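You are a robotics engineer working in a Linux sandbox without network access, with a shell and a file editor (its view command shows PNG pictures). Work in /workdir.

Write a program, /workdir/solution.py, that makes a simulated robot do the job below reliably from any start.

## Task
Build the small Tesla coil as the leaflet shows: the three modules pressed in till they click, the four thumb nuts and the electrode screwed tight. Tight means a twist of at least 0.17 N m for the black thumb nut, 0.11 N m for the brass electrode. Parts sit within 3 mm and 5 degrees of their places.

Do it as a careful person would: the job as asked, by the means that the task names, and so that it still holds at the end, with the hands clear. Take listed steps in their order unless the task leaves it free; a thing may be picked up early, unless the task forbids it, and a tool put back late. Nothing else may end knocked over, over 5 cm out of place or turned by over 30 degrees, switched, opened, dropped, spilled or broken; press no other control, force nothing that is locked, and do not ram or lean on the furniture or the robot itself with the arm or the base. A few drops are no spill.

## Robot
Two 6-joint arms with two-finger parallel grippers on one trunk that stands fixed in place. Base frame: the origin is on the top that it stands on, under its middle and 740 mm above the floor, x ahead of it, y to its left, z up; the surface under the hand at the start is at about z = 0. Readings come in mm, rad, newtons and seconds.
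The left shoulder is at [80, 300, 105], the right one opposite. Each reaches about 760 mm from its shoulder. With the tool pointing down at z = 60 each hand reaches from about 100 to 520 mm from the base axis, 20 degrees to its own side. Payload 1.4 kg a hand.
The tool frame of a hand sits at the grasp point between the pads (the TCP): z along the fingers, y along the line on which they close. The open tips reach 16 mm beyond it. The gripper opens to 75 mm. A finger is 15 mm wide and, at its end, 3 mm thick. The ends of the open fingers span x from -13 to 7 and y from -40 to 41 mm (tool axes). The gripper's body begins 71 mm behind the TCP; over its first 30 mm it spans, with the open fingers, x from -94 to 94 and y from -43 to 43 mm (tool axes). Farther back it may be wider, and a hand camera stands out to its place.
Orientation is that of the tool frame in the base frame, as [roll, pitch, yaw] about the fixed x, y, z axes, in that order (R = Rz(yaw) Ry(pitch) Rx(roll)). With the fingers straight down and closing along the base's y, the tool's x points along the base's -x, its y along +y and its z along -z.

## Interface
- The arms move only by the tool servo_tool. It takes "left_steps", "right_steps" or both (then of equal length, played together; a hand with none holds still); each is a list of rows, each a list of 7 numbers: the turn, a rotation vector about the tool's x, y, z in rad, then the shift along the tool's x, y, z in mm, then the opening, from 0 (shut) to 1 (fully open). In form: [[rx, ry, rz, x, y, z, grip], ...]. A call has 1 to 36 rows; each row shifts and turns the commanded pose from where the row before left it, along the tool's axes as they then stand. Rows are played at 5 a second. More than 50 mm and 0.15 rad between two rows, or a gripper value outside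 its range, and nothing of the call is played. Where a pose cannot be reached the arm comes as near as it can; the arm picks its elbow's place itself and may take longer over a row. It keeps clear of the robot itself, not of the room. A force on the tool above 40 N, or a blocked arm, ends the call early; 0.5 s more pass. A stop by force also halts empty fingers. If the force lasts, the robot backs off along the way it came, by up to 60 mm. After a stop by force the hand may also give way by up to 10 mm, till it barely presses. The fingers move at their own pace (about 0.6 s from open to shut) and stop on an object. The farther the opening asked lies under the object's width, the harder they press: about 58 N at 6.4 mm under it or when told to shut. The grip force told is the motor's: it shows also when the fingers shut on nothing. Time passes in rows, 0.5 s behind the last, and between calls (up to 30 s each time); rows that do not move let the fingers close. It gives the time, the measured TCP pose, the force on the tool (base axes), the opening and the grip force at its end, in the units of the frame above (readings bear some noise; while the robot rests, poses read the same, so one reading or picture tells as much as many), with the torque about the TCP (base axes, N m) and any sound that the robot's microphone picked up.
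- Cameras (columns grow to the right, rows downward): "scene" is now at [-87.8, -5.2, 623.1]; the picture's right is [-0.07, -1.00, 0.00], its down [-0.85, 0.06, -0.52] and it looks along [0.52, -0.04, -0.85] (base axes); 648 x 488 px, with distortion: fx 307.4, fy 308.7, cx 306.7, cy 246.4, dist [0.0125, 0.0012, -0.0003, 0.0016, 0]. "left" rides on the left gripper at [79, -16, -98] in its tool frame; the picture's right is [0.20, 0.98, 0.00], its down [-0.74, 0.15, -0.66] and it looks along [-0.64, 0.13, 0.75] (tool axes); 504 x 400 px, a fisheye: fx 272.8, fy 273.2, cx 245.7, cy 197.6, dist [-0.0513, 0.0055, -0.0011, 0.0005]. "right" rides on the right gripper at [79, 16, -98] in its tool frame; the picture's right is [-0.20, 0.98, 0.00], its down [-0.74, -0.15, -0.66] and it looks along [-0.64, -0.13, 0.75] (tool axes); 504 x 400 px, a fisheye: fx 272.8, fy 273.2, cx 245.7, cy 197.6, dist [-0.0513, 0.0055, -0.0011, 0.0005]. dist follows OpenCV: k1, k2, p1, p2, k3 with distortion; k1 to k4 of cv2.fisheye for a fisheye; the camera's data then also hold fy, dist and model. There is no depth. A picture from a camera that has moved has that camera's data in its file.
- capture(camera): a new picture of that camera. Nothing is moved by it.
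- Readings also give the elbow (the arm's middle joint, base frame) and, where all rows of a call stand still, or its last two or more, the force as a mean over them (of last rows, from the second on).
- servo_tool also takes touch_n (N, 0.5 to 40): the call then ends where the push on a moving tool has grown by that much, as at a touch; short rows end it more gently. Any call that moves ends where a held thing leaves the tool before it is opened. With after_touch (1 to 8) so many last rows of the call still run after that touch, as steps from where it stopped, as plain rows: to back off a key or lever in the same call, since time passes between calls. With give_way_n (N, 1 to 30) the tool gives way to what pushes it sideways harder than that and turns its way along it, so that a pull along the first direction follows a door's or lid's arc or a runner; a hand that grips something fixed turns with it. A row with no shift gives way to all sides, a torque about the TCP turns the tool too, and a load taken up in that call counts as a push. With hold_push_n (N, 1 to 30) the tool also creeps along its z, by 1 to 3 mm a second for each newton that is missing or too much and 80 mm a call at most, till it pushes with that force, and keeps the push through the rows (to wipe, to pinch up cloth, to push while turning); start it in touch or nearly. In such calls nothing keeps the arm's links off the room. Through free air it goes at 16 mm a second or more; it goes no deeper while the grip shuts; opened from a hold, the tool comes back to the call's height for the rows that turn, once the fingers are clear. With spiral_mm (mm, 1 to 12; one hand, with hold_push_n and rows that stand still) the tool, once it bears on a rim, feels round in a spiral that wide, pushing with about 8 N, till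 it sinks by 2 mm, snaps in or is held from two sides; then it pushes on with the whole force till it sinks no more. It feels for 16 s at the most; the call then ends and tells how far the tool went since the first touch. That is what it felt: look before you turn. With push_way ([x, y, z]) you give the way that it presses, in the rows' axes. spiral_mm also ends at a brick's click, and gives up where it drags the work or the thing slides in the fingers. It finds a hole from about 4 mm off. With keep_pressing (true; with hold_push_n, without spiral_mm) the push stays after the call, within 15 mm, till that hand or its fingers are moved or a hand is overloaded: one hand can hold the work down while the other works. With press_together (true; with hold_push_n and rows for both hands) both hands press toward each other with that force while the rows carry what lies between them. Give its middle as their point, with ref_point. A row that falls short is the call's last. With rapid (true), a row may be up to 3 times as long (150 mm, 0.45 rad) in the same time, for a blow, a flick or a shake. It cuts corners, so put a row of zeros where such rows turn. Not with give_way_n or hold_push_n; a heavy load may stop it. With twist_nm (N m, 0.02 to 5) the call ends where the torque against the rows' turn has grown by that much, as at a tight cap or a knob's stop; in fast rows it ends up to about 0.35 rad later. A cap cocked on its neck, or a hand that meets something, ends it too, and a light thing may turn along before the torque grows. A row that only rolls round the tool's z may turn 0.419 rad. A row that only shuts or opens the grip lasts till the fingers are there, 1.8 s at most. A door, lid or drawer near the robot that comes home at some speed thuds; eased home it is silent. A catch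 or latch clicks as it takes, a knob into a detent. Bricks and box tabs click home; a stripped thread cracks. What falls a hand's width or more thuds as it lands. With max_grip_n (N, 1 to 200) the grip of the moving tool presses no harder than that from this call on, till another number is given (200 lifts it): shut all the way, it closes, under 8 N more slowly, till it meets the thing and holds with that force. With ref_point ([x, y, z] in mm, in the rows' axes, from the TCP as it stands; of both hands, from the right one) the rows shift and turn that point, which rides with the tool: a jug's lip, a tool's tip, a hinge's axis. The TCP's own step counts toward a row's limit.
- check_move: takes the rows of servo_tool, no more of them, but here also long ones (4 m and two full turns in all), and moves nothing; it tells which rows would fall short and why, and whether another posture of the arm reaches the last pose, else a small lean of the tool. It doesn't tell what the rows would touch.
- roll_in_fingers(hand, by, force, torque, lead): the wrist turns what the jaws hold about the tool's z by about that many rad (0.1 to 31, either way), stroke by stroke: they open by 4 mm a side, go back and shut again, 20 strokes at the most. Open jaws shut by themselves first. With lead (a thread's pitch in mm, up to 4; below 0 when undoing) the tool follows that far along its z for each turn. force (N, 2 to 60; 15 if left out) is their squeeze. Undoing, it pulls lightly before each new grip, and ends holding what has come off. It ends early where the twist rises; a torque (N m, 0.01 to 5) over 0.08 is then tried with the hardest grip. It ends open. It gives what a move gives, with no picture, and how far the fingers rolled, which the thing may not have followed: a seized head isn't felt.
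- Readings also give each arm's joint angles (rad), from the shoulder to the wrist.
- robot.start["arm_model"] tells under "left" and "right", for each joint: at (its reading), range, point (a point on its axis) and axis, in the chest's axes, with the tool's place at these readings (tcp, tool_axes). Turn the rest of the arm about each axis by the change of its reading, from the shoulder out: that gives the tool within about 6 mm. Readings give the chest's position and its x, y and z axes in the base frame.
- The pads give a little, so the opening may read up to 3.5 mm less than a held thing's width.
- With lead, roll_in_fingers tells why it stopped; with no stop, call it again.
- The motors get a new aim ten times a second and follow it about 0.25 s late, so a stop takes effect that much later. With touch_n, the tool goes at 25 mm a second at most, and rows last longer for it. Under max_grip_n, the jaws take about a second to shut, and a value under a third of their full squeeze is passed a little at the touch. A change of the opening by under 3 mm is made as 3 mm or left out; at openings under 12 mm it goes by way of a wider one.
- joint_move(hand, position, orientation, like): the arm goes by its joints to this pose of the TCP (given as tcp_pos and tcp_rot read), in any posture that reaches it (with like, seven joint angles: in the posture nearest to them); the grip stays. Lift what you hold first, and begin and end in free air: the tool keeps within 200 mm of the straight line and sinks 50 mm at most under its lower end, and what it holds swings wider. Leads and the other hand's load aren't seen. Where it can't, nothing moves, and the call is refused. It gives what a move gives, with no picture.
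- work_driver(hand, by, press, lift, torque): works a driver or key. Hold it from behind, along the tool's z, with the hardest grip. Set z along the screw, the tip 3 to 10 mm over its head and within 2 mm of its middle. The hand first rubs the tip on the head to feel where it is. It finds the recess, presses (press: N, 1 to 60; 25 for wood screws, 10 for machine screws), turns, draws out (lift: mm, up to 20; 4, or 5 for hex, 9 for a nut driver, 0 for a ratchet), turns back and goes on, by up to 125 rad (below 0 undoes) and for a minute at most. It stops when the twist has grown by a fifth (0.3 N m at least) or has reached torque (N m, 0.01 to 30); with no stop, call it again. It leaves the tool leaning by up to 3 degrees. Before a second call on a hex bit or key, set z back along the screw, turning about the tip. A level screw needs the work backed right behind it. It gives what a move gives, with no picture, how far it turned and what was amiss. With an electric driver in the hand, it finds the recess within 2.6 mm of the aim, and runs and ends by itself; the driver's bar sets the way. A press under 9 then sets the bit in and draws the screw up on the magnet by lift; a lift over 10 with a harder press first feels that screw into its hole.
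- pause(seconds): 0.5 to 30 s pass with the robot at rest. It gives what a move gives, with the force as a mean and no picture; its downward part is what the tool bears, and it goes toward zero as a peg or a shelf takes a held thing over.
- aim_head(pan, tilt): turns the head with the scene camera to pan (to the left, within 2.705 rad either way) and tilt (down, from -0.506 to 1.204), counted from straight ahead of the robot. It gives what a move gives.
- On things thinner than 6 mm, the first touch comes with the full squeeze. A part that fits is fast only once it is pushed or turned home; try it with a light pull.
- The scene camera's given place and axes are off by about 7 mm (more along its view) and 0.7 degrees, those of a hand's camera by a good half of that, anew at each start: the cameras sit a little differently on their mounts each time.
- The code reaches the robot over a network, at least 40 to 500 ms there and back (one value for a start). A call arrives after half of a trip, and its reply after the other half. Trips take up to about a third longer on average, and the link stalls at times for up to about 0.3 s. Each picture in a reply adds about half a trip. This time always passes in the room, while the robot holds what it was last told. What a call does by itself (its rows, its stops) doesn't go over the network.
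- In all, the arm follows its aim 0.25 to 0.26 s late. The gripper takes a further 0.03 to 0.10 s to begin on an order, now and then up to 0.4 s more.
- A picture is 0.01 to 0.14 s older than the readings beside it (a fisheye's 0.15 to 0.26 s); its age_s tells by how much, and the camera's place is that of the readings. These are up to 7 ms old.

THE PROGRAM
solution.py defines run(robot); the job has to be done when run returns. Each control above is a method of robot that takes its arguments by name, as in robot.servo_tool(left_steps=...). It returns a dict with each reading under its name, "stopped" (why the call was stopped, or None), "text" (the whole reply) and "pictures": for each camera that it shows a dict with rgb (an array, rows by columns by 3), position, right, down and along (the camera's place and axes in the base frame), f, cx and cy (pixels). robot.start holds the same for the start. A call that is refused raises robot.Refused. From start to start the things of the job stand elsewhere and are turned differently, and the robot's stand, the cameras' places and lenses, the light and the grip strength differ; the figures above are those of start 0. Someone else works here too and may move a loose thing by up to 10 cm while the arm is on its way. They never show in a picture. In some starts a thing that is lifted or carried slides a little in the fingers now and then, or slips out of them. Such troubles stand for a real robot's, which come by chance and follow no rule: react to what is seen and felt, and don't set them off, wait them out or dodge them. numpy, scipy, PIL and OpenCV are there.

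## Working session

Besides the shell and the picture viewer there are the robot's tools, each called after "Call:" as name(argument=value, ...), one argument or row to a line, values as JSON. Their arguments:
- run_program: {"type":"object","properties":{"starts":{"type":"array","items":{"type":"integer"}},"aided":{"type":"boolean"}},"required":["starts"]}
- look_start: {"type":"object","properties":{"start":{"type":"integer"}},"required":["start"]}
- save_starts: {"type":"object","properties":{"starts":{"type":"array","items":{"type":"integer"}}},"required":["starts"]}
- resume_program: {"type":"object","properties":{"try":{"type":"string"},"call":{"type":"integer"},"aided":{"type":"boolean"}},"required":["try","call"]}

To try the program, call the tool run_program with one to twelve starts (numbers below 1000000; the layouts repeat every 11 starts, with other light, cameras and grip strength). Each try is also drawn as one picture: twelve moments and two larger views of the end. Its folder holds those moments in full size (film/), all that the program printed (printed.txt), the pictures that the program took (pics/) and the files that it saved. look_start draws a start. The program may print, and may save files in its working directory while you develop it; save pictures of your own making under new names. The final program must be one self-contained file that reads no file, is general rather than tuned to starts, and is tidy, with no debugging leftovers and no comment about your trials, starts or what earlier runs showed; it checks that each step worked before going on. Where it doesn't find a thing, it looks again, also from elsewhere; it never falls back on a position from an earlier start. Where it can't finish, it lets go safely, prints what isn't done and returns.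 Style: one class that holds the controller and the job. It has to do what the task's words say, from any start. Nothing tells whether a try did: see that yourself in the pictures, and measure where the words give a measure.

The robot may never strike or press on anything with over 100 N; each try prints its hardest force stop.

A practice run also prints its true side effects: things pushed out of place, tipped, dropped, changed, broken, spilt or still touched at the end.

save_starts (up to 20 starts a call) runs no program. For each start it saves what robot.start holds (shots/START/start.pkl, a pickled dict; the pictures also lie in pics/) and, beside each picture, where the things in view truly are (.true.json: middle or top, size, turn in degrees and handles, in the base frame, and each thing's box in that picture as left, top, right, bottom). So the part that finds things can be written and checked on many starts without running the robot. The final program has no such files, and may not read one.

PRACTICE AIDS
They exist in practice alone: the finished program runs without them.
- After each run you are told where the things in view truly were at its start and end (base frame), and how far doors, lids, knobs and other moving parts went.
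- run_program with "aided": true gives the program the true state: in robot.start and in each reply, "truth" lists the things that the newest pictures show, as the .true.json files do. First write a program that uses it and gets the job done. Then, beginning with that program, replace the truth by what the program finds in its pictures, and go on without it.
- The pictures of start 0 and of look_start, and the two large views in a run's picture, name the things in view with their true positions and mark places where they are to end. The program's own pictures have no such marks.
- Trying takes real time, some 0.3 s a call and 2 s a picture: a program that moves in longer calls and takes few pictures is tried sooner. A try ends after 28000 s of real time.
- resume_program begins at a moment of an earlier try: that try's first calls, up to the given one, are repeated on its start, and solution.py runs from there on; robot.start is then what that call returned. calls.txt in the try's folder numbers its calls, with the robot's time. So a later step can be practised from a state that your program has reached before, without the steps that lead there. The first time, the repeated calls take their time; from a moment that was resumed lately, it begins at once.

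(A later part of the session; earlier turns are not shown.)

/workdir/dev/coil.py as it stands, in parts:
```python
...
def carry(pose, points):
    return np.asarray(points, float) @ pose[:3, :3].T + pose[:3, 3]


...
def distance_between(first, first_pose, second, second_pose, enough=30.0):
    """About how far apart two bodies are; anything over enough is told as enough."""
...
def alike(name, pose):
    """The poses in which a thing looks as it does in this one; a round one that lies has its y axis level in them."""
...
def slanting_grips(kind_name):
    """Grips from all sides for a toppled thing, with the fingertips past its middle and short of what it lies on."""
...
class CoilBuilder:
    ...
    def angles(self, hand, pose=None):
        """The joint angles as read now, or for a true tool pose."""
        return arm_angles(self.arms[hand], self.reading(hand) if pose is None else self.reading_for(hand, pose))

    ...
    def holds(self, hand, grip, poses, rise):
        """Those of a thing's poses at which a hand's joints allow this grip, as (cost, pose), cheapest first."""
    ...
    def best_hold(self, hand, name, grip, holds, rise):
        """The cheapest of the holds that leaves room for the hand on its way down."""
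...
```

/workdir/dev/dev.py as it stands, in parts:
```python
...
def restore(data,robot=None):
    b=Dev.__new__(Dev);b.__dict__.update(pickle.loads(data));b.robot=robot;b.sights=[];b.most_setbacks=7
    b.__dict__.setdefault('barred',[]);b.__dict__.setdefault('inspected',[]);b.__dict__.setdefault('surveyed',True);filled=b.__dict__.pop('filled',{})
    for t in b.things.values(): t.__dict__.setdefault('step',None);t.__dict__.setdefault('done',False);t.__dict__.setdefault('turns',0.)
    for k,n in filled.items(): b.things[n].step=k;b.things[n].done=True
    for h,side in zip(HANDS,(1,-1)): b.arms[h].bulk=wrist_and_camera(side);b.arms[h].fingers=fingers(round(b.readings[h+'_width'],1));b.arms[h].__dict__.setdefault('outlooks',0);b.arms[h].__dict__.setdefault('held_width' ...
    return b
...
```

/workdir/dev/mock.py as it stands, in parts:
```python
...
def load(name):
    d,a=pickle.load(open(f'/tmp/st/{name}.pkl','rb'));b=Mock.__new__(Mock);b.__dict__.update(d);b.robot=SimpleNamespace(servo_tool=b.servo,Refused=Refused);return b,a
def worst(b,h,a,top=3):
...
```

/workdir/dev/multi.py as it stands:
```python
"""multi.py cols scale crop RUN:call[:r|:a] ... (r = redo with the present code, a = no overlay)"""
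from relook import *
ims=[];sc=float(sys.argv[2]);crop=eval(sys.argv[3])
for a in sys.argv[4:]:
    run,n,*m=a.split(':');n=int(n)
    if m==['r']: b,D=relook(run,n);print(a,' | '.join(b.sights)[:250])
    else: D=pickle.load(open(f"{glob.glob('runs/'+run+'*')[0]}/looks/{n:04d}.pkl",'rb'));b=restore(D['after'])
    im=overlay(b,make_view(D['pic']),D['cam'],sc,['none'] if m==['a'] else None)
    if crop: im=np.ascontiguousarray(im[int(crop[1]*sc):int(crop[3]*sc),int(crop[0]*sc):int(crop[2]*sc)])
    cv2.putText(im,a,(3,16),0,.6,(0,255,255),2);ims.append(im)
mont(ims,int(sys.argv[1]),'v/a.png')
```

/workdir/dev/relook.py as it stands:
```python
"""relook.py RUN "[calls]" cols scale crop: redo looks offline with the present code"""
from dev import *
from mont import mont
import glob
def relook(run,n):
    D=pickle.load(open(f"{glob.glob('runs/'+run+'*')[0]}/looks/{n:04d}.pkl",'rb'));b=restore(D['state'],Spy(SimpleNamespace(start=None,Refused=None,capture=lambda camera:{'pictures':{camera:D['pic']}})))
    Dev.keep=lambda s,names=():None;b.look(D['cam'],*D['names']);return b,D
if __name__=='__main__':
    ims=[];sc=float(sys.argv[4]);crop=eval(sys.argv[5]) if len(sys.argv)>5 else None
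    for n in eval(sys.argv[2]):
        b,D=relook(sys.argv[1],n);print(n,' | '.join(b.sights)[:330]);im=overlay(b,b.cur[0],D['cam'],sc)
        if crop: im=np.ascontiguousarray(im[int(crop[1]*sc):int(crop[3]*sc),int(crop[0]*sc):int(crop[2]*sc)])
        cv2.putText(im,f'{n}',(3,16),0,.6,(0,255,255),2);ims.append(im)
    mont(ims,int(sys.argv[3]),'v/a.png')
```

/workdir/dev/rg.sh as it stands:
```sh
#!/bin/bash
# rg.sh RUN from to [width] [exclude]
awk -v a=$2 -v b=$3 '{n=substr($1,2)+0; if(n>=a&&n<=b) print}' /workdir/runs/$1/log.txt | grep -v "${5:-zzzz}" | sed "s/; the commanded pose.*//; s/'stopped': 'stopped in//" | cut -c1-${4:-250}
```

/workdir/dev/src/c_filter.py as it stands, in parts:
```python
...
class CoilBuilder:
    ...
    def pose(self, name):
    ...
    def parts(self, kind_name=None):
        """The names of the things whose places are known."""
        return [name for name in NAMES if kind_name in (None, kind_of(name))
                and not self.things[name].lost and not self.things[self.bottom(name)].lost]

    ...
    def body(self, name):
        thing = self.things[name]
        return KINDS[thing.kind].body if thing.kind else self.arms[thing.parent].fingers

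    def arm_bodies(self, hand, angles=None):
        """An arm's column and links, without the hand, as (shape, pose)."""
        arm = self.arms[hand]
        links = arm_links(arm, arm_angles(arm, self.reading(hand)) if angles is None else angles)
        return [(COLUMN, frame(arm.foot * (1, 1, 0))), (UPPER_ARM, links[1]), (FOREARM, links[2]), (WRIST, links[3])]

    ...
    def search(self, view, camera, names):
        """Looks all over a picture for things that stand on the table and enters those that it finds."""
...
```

View /workdir/v/a.png

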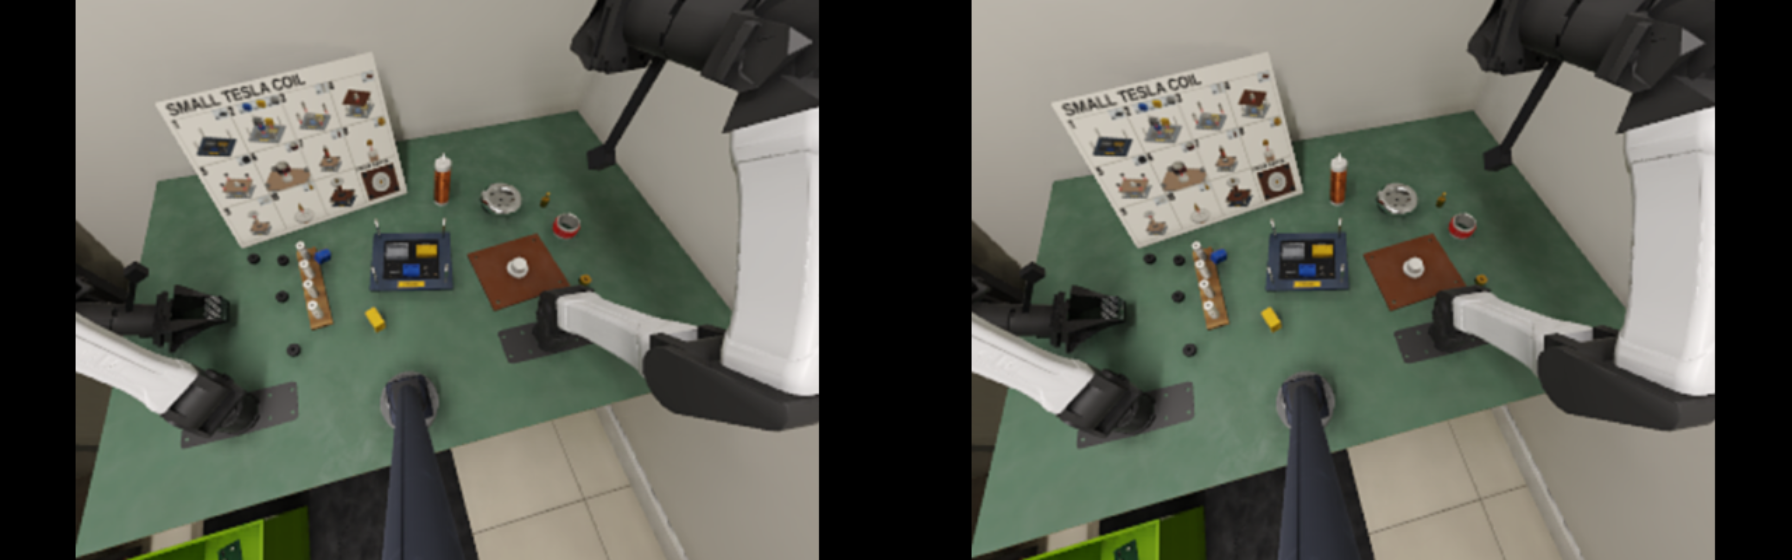

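```bash
cd /workdir; cat > /tmp/q.py <<'E'
import sys; sys.path.insert(0,'/workdir/dev')
from mock import *
import glob,re
for run in sorted(glob.glob('runs/03[01]*')+glob.glob('runs/028*')):
  L=open(run+'/log.txt').read().split('\n');last=None
  for P in sorted(glob.glob(run+'/looks/*.pkl')):
    D=pickle.load(open(P,'rb'));h=D['cam'];n=int(P[-8:-4])
    if h=='scene': continue
    b=restore(D['after']);T=b.pose(h)
    if abs(T[2,0])<0.45 or T[2,3]>60: continue
    nx=[x for x in L if x.startswith((f'#{n+1} ',f'#{n+2} ',f'#{n+3} ')) and ' F [' in x]
    dz=np.cumsum([float(re.search(r' d \[(.*?)\]',x).group(1).split()[2]) for x in nx]+[0]);Fz=max([float(re.search(r'F \[(.*?)\]',x).group(1).split()[2]) for x in nx]+[0])
    key=(round(T[2,0],1),D['names'])
    o=f"{run[5:]} {n} {D['names']} lean {-np.degrees(np.arcsin(T[2,0])):.0f} side {np.degrees(np.arcsin(T[2,1])):.0f} z {T[2,3]:.0f} lowest {T[2,3]+min(dz.min(),0):.0f} Fz {Fz:.0f} wrist {carry(b.arm_bodies(h)[3][1],WRIST.corners)[...,2].min():.0f} cam {carry(T,b.arms[h].bulk.corners)[...,2].min():.0f}"
    if last and last[0]!=key: print(last[1])
    last=(key,o)
  if last: print(last[1])
E
python3 /tmp/q.py
```

```text
028_start2 91 ('insulator 3',) lean 30 side -0 z 56 lowest 55 Fz 2 wrist 165 cam 78
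028_start2 210 ('nut 4',) lean 40 side -0 z 21 lowest 20 Fz 2 wrist 117 cam 19
028_start2 522 ('collar',) lean 30 side -0 z 20 lowest 19 Fz 17 wrist 130 cam 43
028_start2 582 ('electrode',) lean 30 side 0 z 30 lowest 30 Fz 0 wrist 137 cam 52
028_start4 19 ('driver',) lean 30 side 0 z 30 lowest 30 Fz 2 wrist 141 cam 53
028_start5 89 ('insulator 4',) lean 30 side -0 z 57 lowest 56 Fz 2 wrist 164 cam 79
028_start5 242 ('nut 3',) lean 30 side -0 z 22 lowest 22 Fz 0 wrist 130 cam 44
028_start5 526 ('collar',) lean 30 side -0 z 19 lowest 19 Fz 2 wrist 122 cam 41
028_start5 568 ('electrode',) lean 40 side 0 z 26 lowest 25 Fz 3 wrist 114 cam 25
030_start12 562 ('collar',) lean 30 side -0 z 20 lowest 20 Fz 8 wrist 133 cam 42
030_start12 602 ('electrode',) lean 30 side 0 z 28 lowest 27 Fz 0 wrist 135 cam 50
030_start17 509 ('collar',) lean 30 side 0 z 21 lowest 21 Fz 2 wrist 128 cam 43
030_start17 551 ('electrode',) lean 30 side 0 z 28 lowest 27 Fz 2 wrist 135 cam 49
030_start20 513 ('collar',) lean 30 side 0 z 20 lowest 20 Fz 5 wrist 130 cam 42
030_start20 559 ('electrode',) lean 40 side 0 z 28 lowest 27 Fz -0 wrist 116 cam 26
030_start22 466 ('collar',) lean 30 side 0 z 20 lowest 19 Fz -0 wrist 135 cam 42
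030_start22 506 ('electrode',) lean 40 side 0 z 28 lowest 27 Fz 1 wrist 120 cam 27
031_start13 113 ('tank',) lean 45 side 0 z 30 lowest 30 Fz 0 wrist 115 cam 16
031_start13 156 ('bridge',) lean 36 side -0 z 21 lowest 20 Fz 1 wrist 139 cam 28
031_start13 336 ('bridge',) lean -55 side 1 z 44 lowest 44 Fz 9 wrist 23 cam 95
031_start15 18 ('insulator 4',) lean 30 side -0 z 58 lowest 54 Fz 0 wrist 165 cam 79
031_start18 182 () lean 40 side 0 z 59 lowest 59 Fz 0 wrist 164 cam 56
031_start18 528 ('collar',) lean 40 side -0 z 19 lowest 18 Fz 3 wrist 113 cam 17
031_start18 602 ('electrode',) lean 40 side -0 z 28 lowest 26 Fz -0 wrist 122 cam 26
031_start18 621 ('electrode',) lean 30 side 0 z 27 lowest 26 Fz 1 wrist 136 cam 49
031_start19 69 ('tank',) lean 45 side 1 z 21 lowest 20 Fz 3 wrist 111 cam 6
031_start19 78 ('tank',) lean -43 side -0 z 37 lowest 36 Fz 1 wrist 84 cam 107
031_start19 275 ('insulator 4',) lean 36 side -0 z 21 lowest 20 Fz -0 wrist 133 cam 29
031_start19 285 ('insulator 4',) lean -53 side -0 z 45 lowest 45 Fz 6 wrist 53 cam 101
```

```bash
cd /workdir; grep -h "RECOG\|Setback\|GIVE\|DROP" runs/031_start1[39]/log.txt | cut -c1-170 | grep -v "met something" | head -70; echo;  grep -h "RECOG\|Setback\|GIVE\|DROP" runs/031_start1[58]/log.txt | cut -c1-170 | head -90
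```

```text
#33 t89 DROP driver row 5
#34 t92 Setback: the driver slipped out of the fingers.
#47 t115 Setback: the fingers missed the driver.
#54 t138 RECOG driver [361 117 10] ('[354 121 16]', 'z', '[0.07 0.18 -0.98]') 15s TRUE [([353.0, 123.0, 19.0], 159)]
#55 t138 Setback: no hand can take a driver to its place.
#57 t164 Setback: no hand can take a driver to its place.
#57 t164 GIVE UP 0
#69 t196 DROP tank row 11
#70 t201 Setback: the tank slipped out of the fingers.
#77 t223 RECOG tank [177 33 11] ('[172 34 15]', 'z', '[0.00 -0.00 -1.00]') 13s TRUE [([174.0, 35.0, 17.0], 180)]
#84 t250 Setback: the tank is not where it was.
#91 t270 RECOG tank [177 33 11] ('[173 34 15]', 'z', '[0.00 -0.00 -1.00]') 13s TRUE [([174.0, 35.0, 17.0], 180)]
#99 t300 Setback: the tank is not where it was.
#106 t321 RECOG tank [177 33 11] ('[173 34 15]', 'z', '[0.00 -0.00 -1.00]') 13s TRUE [([174.0, 35.0, 17.0], 180)]
#113 t349 Setback: the tank is not where it was.
#113 t349 GIVE UP 1
#124 t369 Setback: the fingers missed the bridge.
#131 t389 RECOG bridge [140 86 15] ('[135 82 19]', 'z', '[0.00 0.00 1.00]') 33s TRUE [([136.0, 82.0, 17.0], 0)]
#141 t441 DROP bridge row 4
#142 t445 Setback: the bridge slipped out of the fingers.
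#149 t467 RECOG bridge [267 69 15] ('[258 68 15]', 'z', '[0.49 0.87 0.00]') 38s TRUE [([258.0, 68.0, 15.0], 90)]
#170 t534 GIVE UP 2
#194 t562 GIVE UP 3
#218 t591 GIVE UP 4
#244 t621 GIVE UP 5
#270 t651 GIVE UP 6
#20 t55 DROP driver row 5
#21 t58 Setback: the driver slipped out of the fingers.
#32 t78 Setback: the fingers missed the driver.
#39 t99 RECOG driver [203 -12 10] ('[196 -14 10]', 'z', '[-0.29 -0.96 0.00]') 14s TRUE [([199.0, -9.0, 10.0], 90)]
#40 t99 Setback: no hand can take a driver to its place.
#42 t127 Setback: no hand can take a driver to its place.
#42 t127 GIVE UP 0
#53 t161 DROP tank row 8
#54 t165 Setback: the tank slipped out of the fingers.
#61 t185 RECOG tank [291 -20 11] ('[290 -18 11]', 'z', '[0.07 1.00 0.00]') 14s TRUE [([292.0, -21.0, 11.0], 90)]
#115 t300 DROP bridge row 4
#116 t304 Setback: the bridge slipped out of the fingers.
#124 t331 RECOG bridge [128 -40 15] ('[124 -42 19]', 'z', '[0.00 0.00 1.00]') 36s TRUE [([125.0, -42.0, 17.0], 0)]
#154 t418 DROP insulator 3 row 10
#155 t422 Setback: the insulator 3 slipped out of the fingers.
#162 t442 RECOG insulator 3 [339 -178 9] ('[338 -178 24]', 'z', '[0.00 0.00 1.00]') 6s TRUE [([253.0, 74.0, 34.0], 0), ([302.0, 66.0, 34.0], 0), ([337.0, -181.0, 24.0], 0
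#217 t579 DROP insulator 1 row 5
#218 t582 Setback: the insulator 1 slipped out of the fingers.
#225 t604 RECOG insulator 1 [269 -28 9] ('[265 -29 24]', 'z', '[0.00 0.00 1.00]') 5s TRUE [([266.0, -31.0, 24.0], 0), ([309.0, -95.0, 38.0], 0), ([293.0, -241.0, 38.0], 0
#259 t696 DROP insulator 4 row 8
#260 t699 Setback: the insulator 4 slipped out of the fingers.
#267 t722 RECOG insulator 4 [244 -32 9] ('[252 -18 9]', 'z', '[0.41 0.91 0.00]') 5s TRUE [([176.0, -230.0, 38.0], 0), ([309.0, -95.0, 38.0], 0), ([293.0, -241.0, 38.0], 0
#323 t848 DROP deck row 4
#324 t853 Setback: the deck slipped out of the fingers.
#341 t879 GIVE UP 7

#134 t309 DROP nut 4 row 6
#135 t317 Setback: the nut 4 slipped out of the fingers.
#142 t339 RECOG nut 4 [402 -68 7] ('[396 -67 7]', 'z', '[0.00 0.00 1.00]') 5s TRUE [([394.0, -70.0, 7.0], 0), ([251.0, 176.0, 7.0], 0), ([358.0, 158.0, 7.0], 0)]
#173 t388 DROP nut 2 row 8
#174 t392 Setback: the nut 2 slipped out of the fingers.
#181 t413 RECOG nut 2 [374 20 7] ('[372 19 7]', 'z', '[0.00 0.00 1.00]') 4s TRUE [([346.0, -228.0, 79.0], 0), ([251.0, 176.0, 7.0], 0), ([371.0, 15.0, 7.0], 0), ([87.0, 9
#210 t470 DROP primary row 8
#211 t474 Setback: the primary slipped out of the fingers.
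#218 t493 RECOG primary [328 -400 17] ('[342 -418 17]', 'z', '[0.00 0.00 1.00]') 7s TRUE [([338.0, -419.0, 17.0], 0)]
#249 t549 DROP secondary row 4
#250 t552 Setback: the secondary slipped out of the fingers.
#257 t565 RECOG secondary [441 -183 19] ('[442 -148 19]', 'z', '[0.06 1.00 0.00]') 8s TRUE [([439.0, -149.0, 19.0], 90)]
#258 t565 Setback: no hand can take a secondary to its place.
#260 t578 Setback: no hand can take a secondary to its place.
#262 t581 Setback: no hand can take a secondary to its place.
#262 t581 GIVE UP 13
#134 t348 DROP nut 3 row 11
#135 t353 Setback: the nut 3 slipped out of the fingers.
#144 t373 RECOG nut 3 [230 39 21] lost 4s TRUE [([409.0, 186.0, 7.0], 0), ([340.0, 439.0, 7.0], 0), ([258.0, 438.0, 7.0], 0), ([177.0, 429.0, 7.0], 0)]
#148 t389 RECOG nut 3 [639 -454 7] lost 4s TRUE [([409.0, 186.0, 7.0], 0), ([340.0, 439.0, 7.0], 0), ([258.0, 438.0, 7.0], 0), ([177.0, 429.0, 7.0], 0)]
#154 t411 RECOG nut 3 [289 28 20] lost 3s TRUE [([409.0, 186.0, 7.0], 0), ([340.0, 439.0, 7.0], 0), ([258.0, 438.0, 7.0], 0), ([177.0, 429.0, 7.0], 0)]
#165 t445 RECOG nut 3 [180 416 7] lost 5s TRUE [([409.0, 186.0, 7.0], 0), ([340.0, 439.0, 7.0], 0), ([258.0, 438.0, 7.0], 0)]
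#169 t462 RECOG nut 3 [-2 485 7] lost 4s TRUE [([409.0, 186.0, 7.0], 0), ([340.0, 439.0, 7.0], 0), ([258.0, 438.0, 7.0], 0), ([177.0, 429.0, 7.0], 0)]
#173 t480 RECOG nut 3 [67 456 7] lost 5s TRUE [([409.0, 186.0, 7.0], 0), ([340.0, 439.0, 7.0], 0), ([258.0, 438.0, 7.0], 0)]
#179 t512 RECOG nut 3 [22 -46 7] lost 3s TRUE [([409.0, 186.0, 7.0], 0), ([340.0, 439.0, 7.0], 0), ([258.0, 438.0, 7.0], 0), ([177.0, 429.0, 7.0], 0)]
#182 t539 RECOG nut 3 [-26 43 7] lost 3s TRUE [([409.0, 186.0, 7.0], 0), ([340.0, 439.0, 7.0], 0), ([258.0, 438.0, 7.0], 0)]
#192 t581 RECOG nut 3 [18 431 7] lost 6s TRUE [([409.0, 186.0, 7.0], 0), ([340.0, 439.0, 7.0], 0), ([258.0, 438.0, 7.0], 0), ([177.0, 429.0, 7.0], 0)]
#196 t601 RECOG nut 3 [-7 455 7] lost 5s TRUE [([409.0, 186.0, 7.0], 0), ([340.0, 439.0, 7.0], 0), ([258.0, 438.0, 7.0], 0), ([177.0, 429.0, 7.0], 0)]
#202 t622 RECOG nut 3 [79 601 7] lost 5s TRUE [([409.0, 186.0, 7.0], 0), ([340.0, 439.0, 7.0], 0), ([258.0, 438.0, 7.0], 0), ([177.0, 429.0, 7.0], 0)]
#208 t648 Setback: the right hand did not get through.
#210 t656 Setback: the right hand did not get through.
#214 t665 Setback: the right hand did not get through.
#219 t675 RECOG nut 3 [389 -295 7] lost 4s TRUE [([409.0, 186.0, 7.0], 0), ([340.0, 439.0, 7.0], 0), ([258.0, 438.0, 7.0], 0), ([177.0, 429.0, 7.0], 0)]
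#223 t690 RECOG nut 3 [414 -278 7] lost 5s TRUE [([409.0, 186.0, 7.0], 0), ([340.0, 439.0, 7.0], 0), ([258.0, 438.0, 7.0], 0), ([177.0, 429.0, 7.0], 0)]
#226 t707 Setback: the right hand did not get through.
#228 t714 Setback: the right hand did not get through.
#230 t717 Setback: the right hand did not get through.
#260 t774 DROP nut 2 row 11
#261 t778 Setback: the nut 2 slipped out of the fingers.
#268 t796 RECOG nut 2 [346 301 7] ('[343 301 7]', 'z', '[0.00 0.00 1.00]') 6s TRUE [([409.0, 186.0, 7.0], 0), ([312.0, 42.0, 79.0], 0), ([342.0, 309.0, 7.0], 0), ([177.0,
#270 t807 RECOG nut 3 [414 177 7] ('[409 177 7]', 'z', '[0.00 0.00 1.00]') 3s TRUE [([409.0, 186.0, 7.0], 0), ([312.0, 42.0, 79.0], 0), ([342.0, 309.0, 7.0], 0), ([177.0,
#299 t858 DROP primary row 7
#300 t861 Setback: the primary slipped out of the fingers.
#307 t882 RECOG primary [396 -140 17] lost 8s TRUE [([418.0, -132.0, 30.0], 41)]
#334 t970 Setback: the right hand did not get through.
#342 t993 Setback: the right hand did not get through.
#344 t994 Setback: the primary is not to be seen.
#351 t1016 RECOG primary [396 -140 17] lost 8s TRUE [([418.0, -132.0, 30.0], 41)]
#378 t1102 Setback: the right hand did not get through.
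#386 t1126 Setback: the right hand did not get through.
#388 t1127 Setback: the primary is not to be seen.
#395 t1148 RECOG primary [396 -140 17] lost 8s TRUE [([418.0, -132.0, 30.0], 41)]
#422 t1235 Setback: the right hand did not get through.
#430 t1259 Setback: the right hand did not get through.
#432 t1260 Setback: the primary is not to be seen.
#432 t1260 GIVE UP 12
#444 t1284 DROP secondary row 7
#445 t1288 Setback: the secondary slipped out of the fingers.
#452 t1303 RECOG secondary [423 111 19] lost 8s TRUE [([324.0, 104.0, 139.0], 0)]
#456 t1320 RECOG secondary [389 102 19] lost 7s TRUE [([287.0, 173.0, 86.0], 90)]
#460 t1335 RECOG secondary [308 104 86] ('[288 167 86]', 'z', '[-0.74 0.67 0.00]') 10s TRUE [([287.0, 173.0, 86.0], 90)]
#512 t1437 DROP collar row 4
#513 t1440 Setback: the collar slipped out of the fingers.
#520 t1462 RECOG collar [302 -189 6] ('[300 -189 6]', 'z', '[0.00 0.00 1.00]') 4s TRUE [([309.0, -184.0, 6.0], 0)]
#554 t1536 Setback: the fingers missed the toroid.
#563 t1557 Setback: the toroid has been moved.
#577 t1574 Setback: the fingers missed the toroid.
#591 t1602 DROP toroid row 6
#592 t1607 Setback: the toroid slipped out of the fingers.
#592 t1607 GIVE UP 15
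#605 t1631 DROP electrode row 5
#606 t1634 Setback: the electrode slipped out of the fingers.
#613 t1654 RECOG electrode [350 -85 9] ('[345 -82 21]', 'z', '[0.00 0.00 1.00]') 4s TRUE []
```

```bash
cd /workdir; bash dev/rg.sh 028_start2 508 520 200; bash dev/rg.sh 028_start3 72 84 200; cat > /tmp/q.py <<'E'
import sys; sys.path.insert(0,'/workdir/dev')
from mock import *
def st(run,n):
    b=restore(pickle.load(open(f'runs/{run}/looks/{n:04d}.pkl','rb'))['after']);b.__class__=Mock;b.n=b.t=b.pics=0;b.out=[];b.k=0;b.left=0;b.robot=SimpleNamespace(servo_tool=b.servo,Refused=Refused);return b
if __name__=='__main__':
  for run,n,name in (('031_start13',55,'driver'),('031_start19',40,'driver'),('031_start15',258,'secondary')):
    b=st(run,n);src=b.pose(name);print(run,name,f(src[:3,3]),[(o,round(distance_between(b.body(name),src,b.body(o),b.pose(o),60))) for o in b.parts() if o!=name and distance_between(b.body(name),src,b.body(o),b.pose(o),60)<50])
    rise=KINDS[name].rise+12
    for h,g in product(HANDS,slanting_grips(name)):
        H=b.holds(h,g,alike(name,src),rise)
        for c,p in H:
            T=p@g.tool;b.arms[h].opening=g.width+16;b.readings[h+'_width']=0;held=b.things[name];held.lost=True
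            print('  ',h,'w',g.width,'lean',round(-np.degrees(np.arcsin(T[2,0]))),'side',round(np.degrees(np.arcsin(T[2,1]))),f'c{c:.1f}','best',f'{b.best_hold(h,name,g,[(c,p)],rise)[0]:.1f}',worst(b,h,b.angles(h,T),2));held.lost=False
E
python3 /tmp/q.py; cp /tmp/q.py dev/tstuck.py
```

```text
#508 t1083 servo r 2 {'touch_n': 15} d [-0.4 -0.2 -17.8][0.1 -0.2 -0.3] miss [-0.4 -0.2 1.0] F [-1 -0 12] M [0.14 0.29 0.02] w 44.2 g 0.1 
#509 t1083 LOOK right collar : rig m0.75 n163 s0.4 [-0.0 -0.0 0.0][-0.0 0.0 -0.0] | col m0.54 n143 s0.3 [0.1 -0.2 -0.1][-0.0 0.0 -0.0] | col~W m0.54 n143 s0.2 [0.1 -0.3 -0.1][-0.0 0.0 -0.0]
#510 t1085 servo r 1 {'max_grip_n': 200} d [-1.7 -0.1 -0.2][-0.2 0.4 0.4] miss [-1.7 -0.1 -0.2] F [-2 1 8] M [0.10 0.04 -0.01] w 20.2 g 55.9 
#511 t1086 servo r 2  d [0.8 -1.7 30.7][-0.1 -0.5 -0.4] miss [1.0 -1.4 -1.8] F [-1 2 -3] M [-0.08 -0.01 -0.02] w 20.2 g 56.4 
#512 t1089 servo r 27  d [131.3 51.2 108.1][-3.0 -3.7 45.4] miss [-12.9 -316.1 -98.6] F [-2 0 -3] M [0.02 -0.02 -0.05] w 0.0 g 43.5 { row 10 (right hand): the held thing left the tool
#512 t1089 Setback: the collar slipped out of the fingers.
#513 t1091 servo r 3  d [0.5 -0.6 25.2][-0.0 -0.2 -0.1] miss [0.6 -0.4 0.3] F [-2 1 -3] M [0.02 -0.03 -0.03] w 14.1 g 0.2 
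#514 t1094 servo r 15  d [4.0 81.1 240.0][-21.6 -48.8 38.3] miss [-0.8 -1.6 -2.6] F [0 1 2] M [-0.01 0.08 -0.08] w 14.1 g 0.0 
#515 t1094 LOOK scene : 
#515 t1094 SEARCH missing [] found [('collar', '[253 -397 -0]')]
#516 t1094 LOOK scene : 
#516 t1094 PLAN collar ('right', '2.7', 'lean', 30, 'w', 22, '[-17 -24 136 43 20 38]', '[47 -4 77 76 8 14]') 0.7s
#517 t1101 servo r 22  d [-22.2 -90.2 -366.8][24.0 42.1 -53.5] miss [5.3 1.1 4.4] F [-2 0 1] M [0.03 0.01 0.04] w 44.2 g 0.2 
#518 t1101 LOOK right collar : rig m0.86 n163 s0.7 [-0.0 -0.1 0.0][-0.0 0.0 -0.0] | col m0.59 n144 s1.0 [-1.8 -2.6 -0.1][-0.1 -0.0 0.0] | col~W m0.59 n144 s0.5 [-1.7 -2.7 -0.2][-0.1 -0.0 -0.0] | tor m
#519 t1103 servo r 2 {'touch_n': 15} d [-8.1 -4.9 -19.9][-0.0 0.6 -1.1] miss [-1.2 -0.9 -1.0] F [-1 -1 1] M [0.01 -0.01 0.01] w 44.2 g 0.0 
#520 t1103 LOOK right collar : rig m0.84 n162 s0.6 [-0.0 -0.0 0.0][-0.0 0.0 -0.0] | col m0.54 n143 s0.6 [0.5 -0.3 -0.2][-0.0 0.0 -0.0] | col~W m0.54 n143 s0.4 [0.6 -0.4 -0.2][-0.0 0.0 -0.0] | tor m0.4
#72 t156 servo r 1 {'touch_n': 15} d [-0.7 2.2 1.7][-0.2 0.2 -0.5] miss [-0.7 1.2 0.5] F [-1 -3 -2] M [0.04 -0.03 0.03] w 52.0 g 0.2 
#73 t157 servo r 1 {'touch_n': 15} d [0.5 -1.2 -0.6][-0.1 -0.0 -0.2] miss [-0.2 -0.0 -0.1] F [0 1 1] M [-0.02 0.00 -0.01] w 52.0 g 0.1 
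#74 t158 servo r 1 {'max_grip_n': 200} d [-0.3 0.0 0.0][-0.1 -0.0 0.0] miss [-0.3 0.0 0.0] F [0 -0 -0] M [-0.02 -0.01 -0.01] w 29.4 g 52.9 
#75 t159 servo r 2  d [0.7 -2.5 37.7][-0.0 0.1 0.1] miss [0.4 -2.4 -1.3] F [-0 -0 -2] M [0.03 0.00 0.02] w 29.4 g 52.8 
#76 t163 servo r 17  d [148.8 -15.9 144.8][16.9 -14.9 -14.6] miss [-53.5 32.3 131.4] F [1 0 0] M [-0.03 0.00 -0.02] w 0.0 g 25.8 { row 8 (right hand): the held thing left the tool
#76 t163 Setback: the bridge slipped out of the fingers.
#77 t165 servo r 3  d [0.3 -0.5 25.0][0.1 -0.1 0.1] miss [0.2 -0.4 0.2] F [-2 -2 -3] M [0.06 -0.03 0.00] w 14.0 g 0.1 
#78 t170 servo r 21  d [18.7 -190.2 172.8][57.0 -25.1 -78.5] miss [0.7 2.0 -1.4] F [1 2 -2] M [-0.04 0.01 -0.05] w 14.0 g 0.0 
#79 t170 LOOK scene : 
#79 t170 SEARCH missing ['bridge'] found []
#80 t174 servo l 8  d [-45.9 -137.2 1.5][-0.6 0.0 -39.9] miss [-0.5 -1.4 -1.3] F [0 0 -4] M [0.02 0.03 -0.02] w 74.9 g 0.0 
#81 t177 servo r 8  d [-49.8 145.6 0.6][0.9 -0.6 40.0] miss [0.7 -0.1 -0.6] F [1 -1 -3] M [0.01 -0.02 0.01] w 14.0 g 0.0 
#82 t177 LOOK scene : 
#82 t177 SEARCH missing ['bridge'] found []
#83 t182 servo l 14  d [14.5 187.6 3.3][-1.8 -1.1 53.1] miss [-0.2 3.2 0.9] F [1 -2 1] M [0.00 -0.13 0.08] w 74.9 g 0.1 
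#84 t186 servo r 14  d [14.7 -202.6 2.7][0.4 0.1 -52.4] miss [-2.7 -5.1 2.2] F [1 1 -0] M [0.03 -0.01 -0.05] w 14.0 g 0.0 
031_start13 driver [352.5 118.3 30.8] [('rack', -3), ('insulator 2', 47), ('insulator 3', 23), ('insulator 4', 8), ('nut 3', 41)]
   left w 20 lean -6 side 9 c0.2 best 1.0 0.6:fingers/rack 4.2:fingers/table
   left w 20 lean 11 side 9 c0.1 best 1.1 0.5:fingers/rack 2.5:fingers/insulator 4
   left w 20 lean 29 side 9 c0.2 best inf -4.7:fingers/insulator 4 2.9:fingers/rack
   left w 20 lean 38 side 9 c0.2 best inf -7.4:fingers/insulator 4 1.2:fingers/insulator 3
   left w 30 lean -45 side -6 c0.7 best inf -7.7:bulk/base -7.3:wrist/base
   left w 30 lean -9 side 6 c0.4 best inf -8.4:fingers/insulator 4 0.2:wrist/leaflet
   left w 30 lean -27 side -6 c0.6 best 1.6 -2.0:fingers/rack 0.3:fingers/insulator 3
   left w 30 lean 9 side 6 c0.3 best inf -7.9:fingers/insulator 4 1.1:fingers/rack
   left w 30 lean -9 side -6 c0.5 best 1.5 -1.9:fingers/rack 1.2:fingers/insulator 3
   left w 30 lean 27 side 6 c0.5 best inf -3.2:fingers/insulator 4 -0.9:bulk/base
   left w 30 lean 9 side -6 c0.8 best 1.7 0.0:fingers/rack 3.8:fingers/insulator 3
   left w 30 lean 45 side 6 c0.6 best inf 0.1:bulk/base 2.4:fingers/insulator 3
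   right w 20 lean -42 side 9 c0.7 best inf -32.9:wrist/obulk -28.7:fore/obulk
   right w 20 lean -24 side 9 c0.6 best inf -61.1:wrist/obulk -45.1:bulk/obulk
   right w 20 lean -6 side 9 c0.5 best 1.3 -61.0:wrist/obulk -50.7:bulk/obulk
   right w 20 lean 24 side -9 c0.5 best inf -60.3:wrist/obulk -50.5:wrist/owrist
   right w 20 lean 11 side 9 c1.0 best 2.0 -61.5:wrist/owrist -50.5:wrist/obulk
   right w 20 lean 42 side -9 c0.6 best 1.8 -61.9:wrist/obulk -54.6:bulk/obulk
   right w 30 lean 27 side 6 c0.2 best inf -48.9:wrist/obulk -48.2:wrist/owrist
   right w 30 lean 45 side 6 c0.2 best inf -19.1:fingers/left fingers -15.7:fingers/obulk
031_start19 driver [200.2 0.2 10.0] [('base', 37), ('tank', 4), ('nut 2', 32)]
   left w 24.0 lean -45 side 0 c0.8 best inf -31.5:wrist/mast -22.0:bulk/mast
   left w 24.0 lean -36 side 0 c0.8 best inf -11.8:wrist/mast -8.3:bulk/mast
   left w 24.0 lean -45 side 0 c0.8 best inf -31.5:wrist/mast -22.0:bulk/mast
   left w 24.0 lean -36 side 0 c0.8 best inf -11.8:wrist/mast -8.3:bulk/mast
   left w 30 lean -18 side 0 c0.6 best inf -11.5:fingers/base -10.1:fingers/tank
   left w 30 lean 0 side 0 c0.2 best inf -10.1:fingers/tank 4.7:fingers/base
   left w 30 lean 18 side 0 c0.3 best inf -10.8:fingers/tank 9.1:fingers/table
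   left w 30 lean 36 side 0 c0.4 best inf -7.9:fingers/tank 13.1:fingers/table
   left w 30 lean 45 side 0 c0.5 best inf -6.9:fingers/tank 6.3:bulk/table
   right w 24.0 lean 0 side 0 c0.3 best inf -60.9:wrist/owrist -56.4:fore/owrist
   right w 24.0 lean 18 side 0 c0.6 best inf -61.6:wrist/owrist -60.9:wrist/obulk
   right w 24.0 lean -45 side 0 c0.6 best inf -23.5:wrist/mast -19.3:bulk/left fingers
   right w 24.0 lean -36 side 0 c0.5 best inf -23.5:wrist/left fingers -23.5:wrist/owrist
   right w 24.0 lean -18 side 0 c0.4 best inf -58.4:wrist/owrist -55.3:fore/owrist
   right w 24.0 lean 0 side 0 c0.3 best inf -60.9:wrist/owrist -56.4:fore/owrist
   right w 24.0 lean 18 side 0 c0.6 best inf -61.6:wrist/owrist -60.9:wrist/obulk
   right w 24.0 lean -45 side 0 c0.6 best inf -23.5:wrist/mast -19.3:bulk/left fingers
   right w 24.0 lean -36 side 0 c0.5 best inf -23.5:wrist/left fingers -23.5:wrist/owrist
   right w 24.0 lean -18 side 0 c0.4 best inf -58.4:wrist/owrist -55.3:fore/owrist
   right w 30 lean 0 side 0 c0.1 best inf -61.7:wrist/obulk -57.5:fore/ofore
   right w 30 lean 18 side 0 c0.1 best inf -61.8:wrist/obulk -61.3:wrist/owrist
   right w 30 lean 36 side 0 c0.2 best inf -61.3:wrist/owrist -58.2:fore/owrist
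   right w 30 lean 45 side 0 c0.2 best inf -59.5:wrist/owrist -48.9:wrist/obulk
031_start15 secondary [437.6 -219.7 18.7] [('leaflet', 20), ('driver', 12)]
   right w 37.5 lean 18 side 0 c0.5 best inf -9.8:fingers/leaflet 5.1:fingers/nut 4
   right w 37.5 lean 36 side 0 c0.6 best inf -11.8:fingers/leaflet -6.2:fingers/nut 4
   right w 37.5 lean 45 side 0 c0.7 best inf -12.4:fingers/leaflet -3.6:fingers/nut 4
   right w 37.5 lean -45 side 0 c0.7 best inf -12.8:fingers/leaflet -6.3:fingers/toroid
   right w 37.5 lean -36 side 0 c0.6 best inf -16.1:fingers/leaflet -0.5:fingers/nut 4
   right w 37.5 lean -18 side 0 c0.5 best inf -14.6:fingers/leaflet -4.1:fingers/nut 4
   right w 37.5 lean 0 side 0 c0.6 best inf -13.2:fingers/leaflet 0.1:fingers/nut 4
```

```bash
cd /workdir; bash dev/rg.sh 031_start13 77 84 230; python3 dev/multi.py 4 0.9 None 031_start13:78 031_start13:80 031_start13:82 031_start13:84 031_start13:92 031_start13:99 031_start13:113 031_start13:117
```

```text
#77 t223 LOOK left : lef m0.83 f0.00 n125 s0.2 [0.0 -0.0 -0.0][0.0 -0.0 0.0] | rac m0.41 f0.41 n25 s1.0 [-0.8 -0.9 -0.2][-0.1 0.0 0.0] | bas m0.60 f0.90 n607 s3.6 [-2.1 -2.1 1.7][-0.0 0.1 -0.7] | dec m0.69 f0.95 n176 s2.8 [-0.9 -0
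#77 t223 RECOG tank [177 33 11] ('[172 34 15]', 'z', '[0.00 -0.00 -1.00]') 13s TRUE [([174.0, 35.0, 17.0], 180)]
#77 t223 LOOK left : 
#77 t223 SEARCH missing [] found [('tank', '[172 34 34]')]
#78 t223 LOOK scene : 
#78 t223 PLAN tank None 0.1s
#78 t223 PLAN tank None 0.1s
#78 t223 PLAN tank None 0.1s
#78 t223 PLAN tank ('left', '4.4', 'lean', 135, 'w', 40, '[-65 -23 140 18 5 6]', '[75 7 133 65 41 -50]') 0.2s
#79 t245 servo l 14  d [-6.9 10.4 -4.3][-44.3 15.5 75.4] miss [0.1 1.0 -1.7] F [0 -3 2] M [0.06 -0.03 0.03] w 62.3 g 0.1 
#80 t245 LOOK left tank : lef m0.87 f0.01 n133 s0.3 [-0.0 0.0 0.0][0.0 0.0 -0.0] | tan m0.54 f0.91 n66 s0.9 [1.2 -3.9 -0.2][-0.1 0.1 0.3] | tan~W m0.53 f0.92 n66 s0.5 [1.4 -4.5 -0.6][0.0 0.1 0.5] | rac m0.70 f0.94 n28 s1.6 [-2.2 -
#81 t247 servo l 2 {'touch_n': 15} d [0.2 -5.9 -13.6][-0.6 1.0 0.2] miss [-1.5 -0.8 0.5] F [-1 1 1] M [0.08 0.00 0.05] w 62.3 g 0.1 
#82 t247 LOOK left tank : lef m0.82 f0.01 n135 s0.3 [-0.0 0.0 0.0][0.0 0.0 -0.0] | tan m0.48 f0.87 n60 s0.6 [-0.0 0.3 -0.2][0.0 -0.0 -0.5] | tan~W m0.48 f0.87 n60 s0.3 [-0.1 0.4 -0.1][0.0 -0.0 -1.0] | rac m0.64 f0.96 n32 s1.2 [0.6
#83 t250 servo l 3 {'touch_n': 15} d [0.9 1.5 -37.6][0.1 0.2 0.3] miss [-0.1 0.9 0.0] F [0 1 2] M [0.04 0.03 0.06] w 62.3 g 0.0 
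#84 t250 LOOK left tank : lef m0.83 f0.00 n114 s0.3 [-0.0 0.0 0.0][0.0 -0.0 -0.0] | tan!NO m0.14 f0.12 n45 s1.5 [0.2 0.1 1.0][0.0 -0.0 -0.1] | tan~W!NO m0.16 f0.15 n39 s0.8 [5.3 -7.5 0.3][-0.0 -0.0 -1.4] | rac m0.74 f0.74 n39 s3.0
#84 t250 Setback: the tank is not where it was.
```

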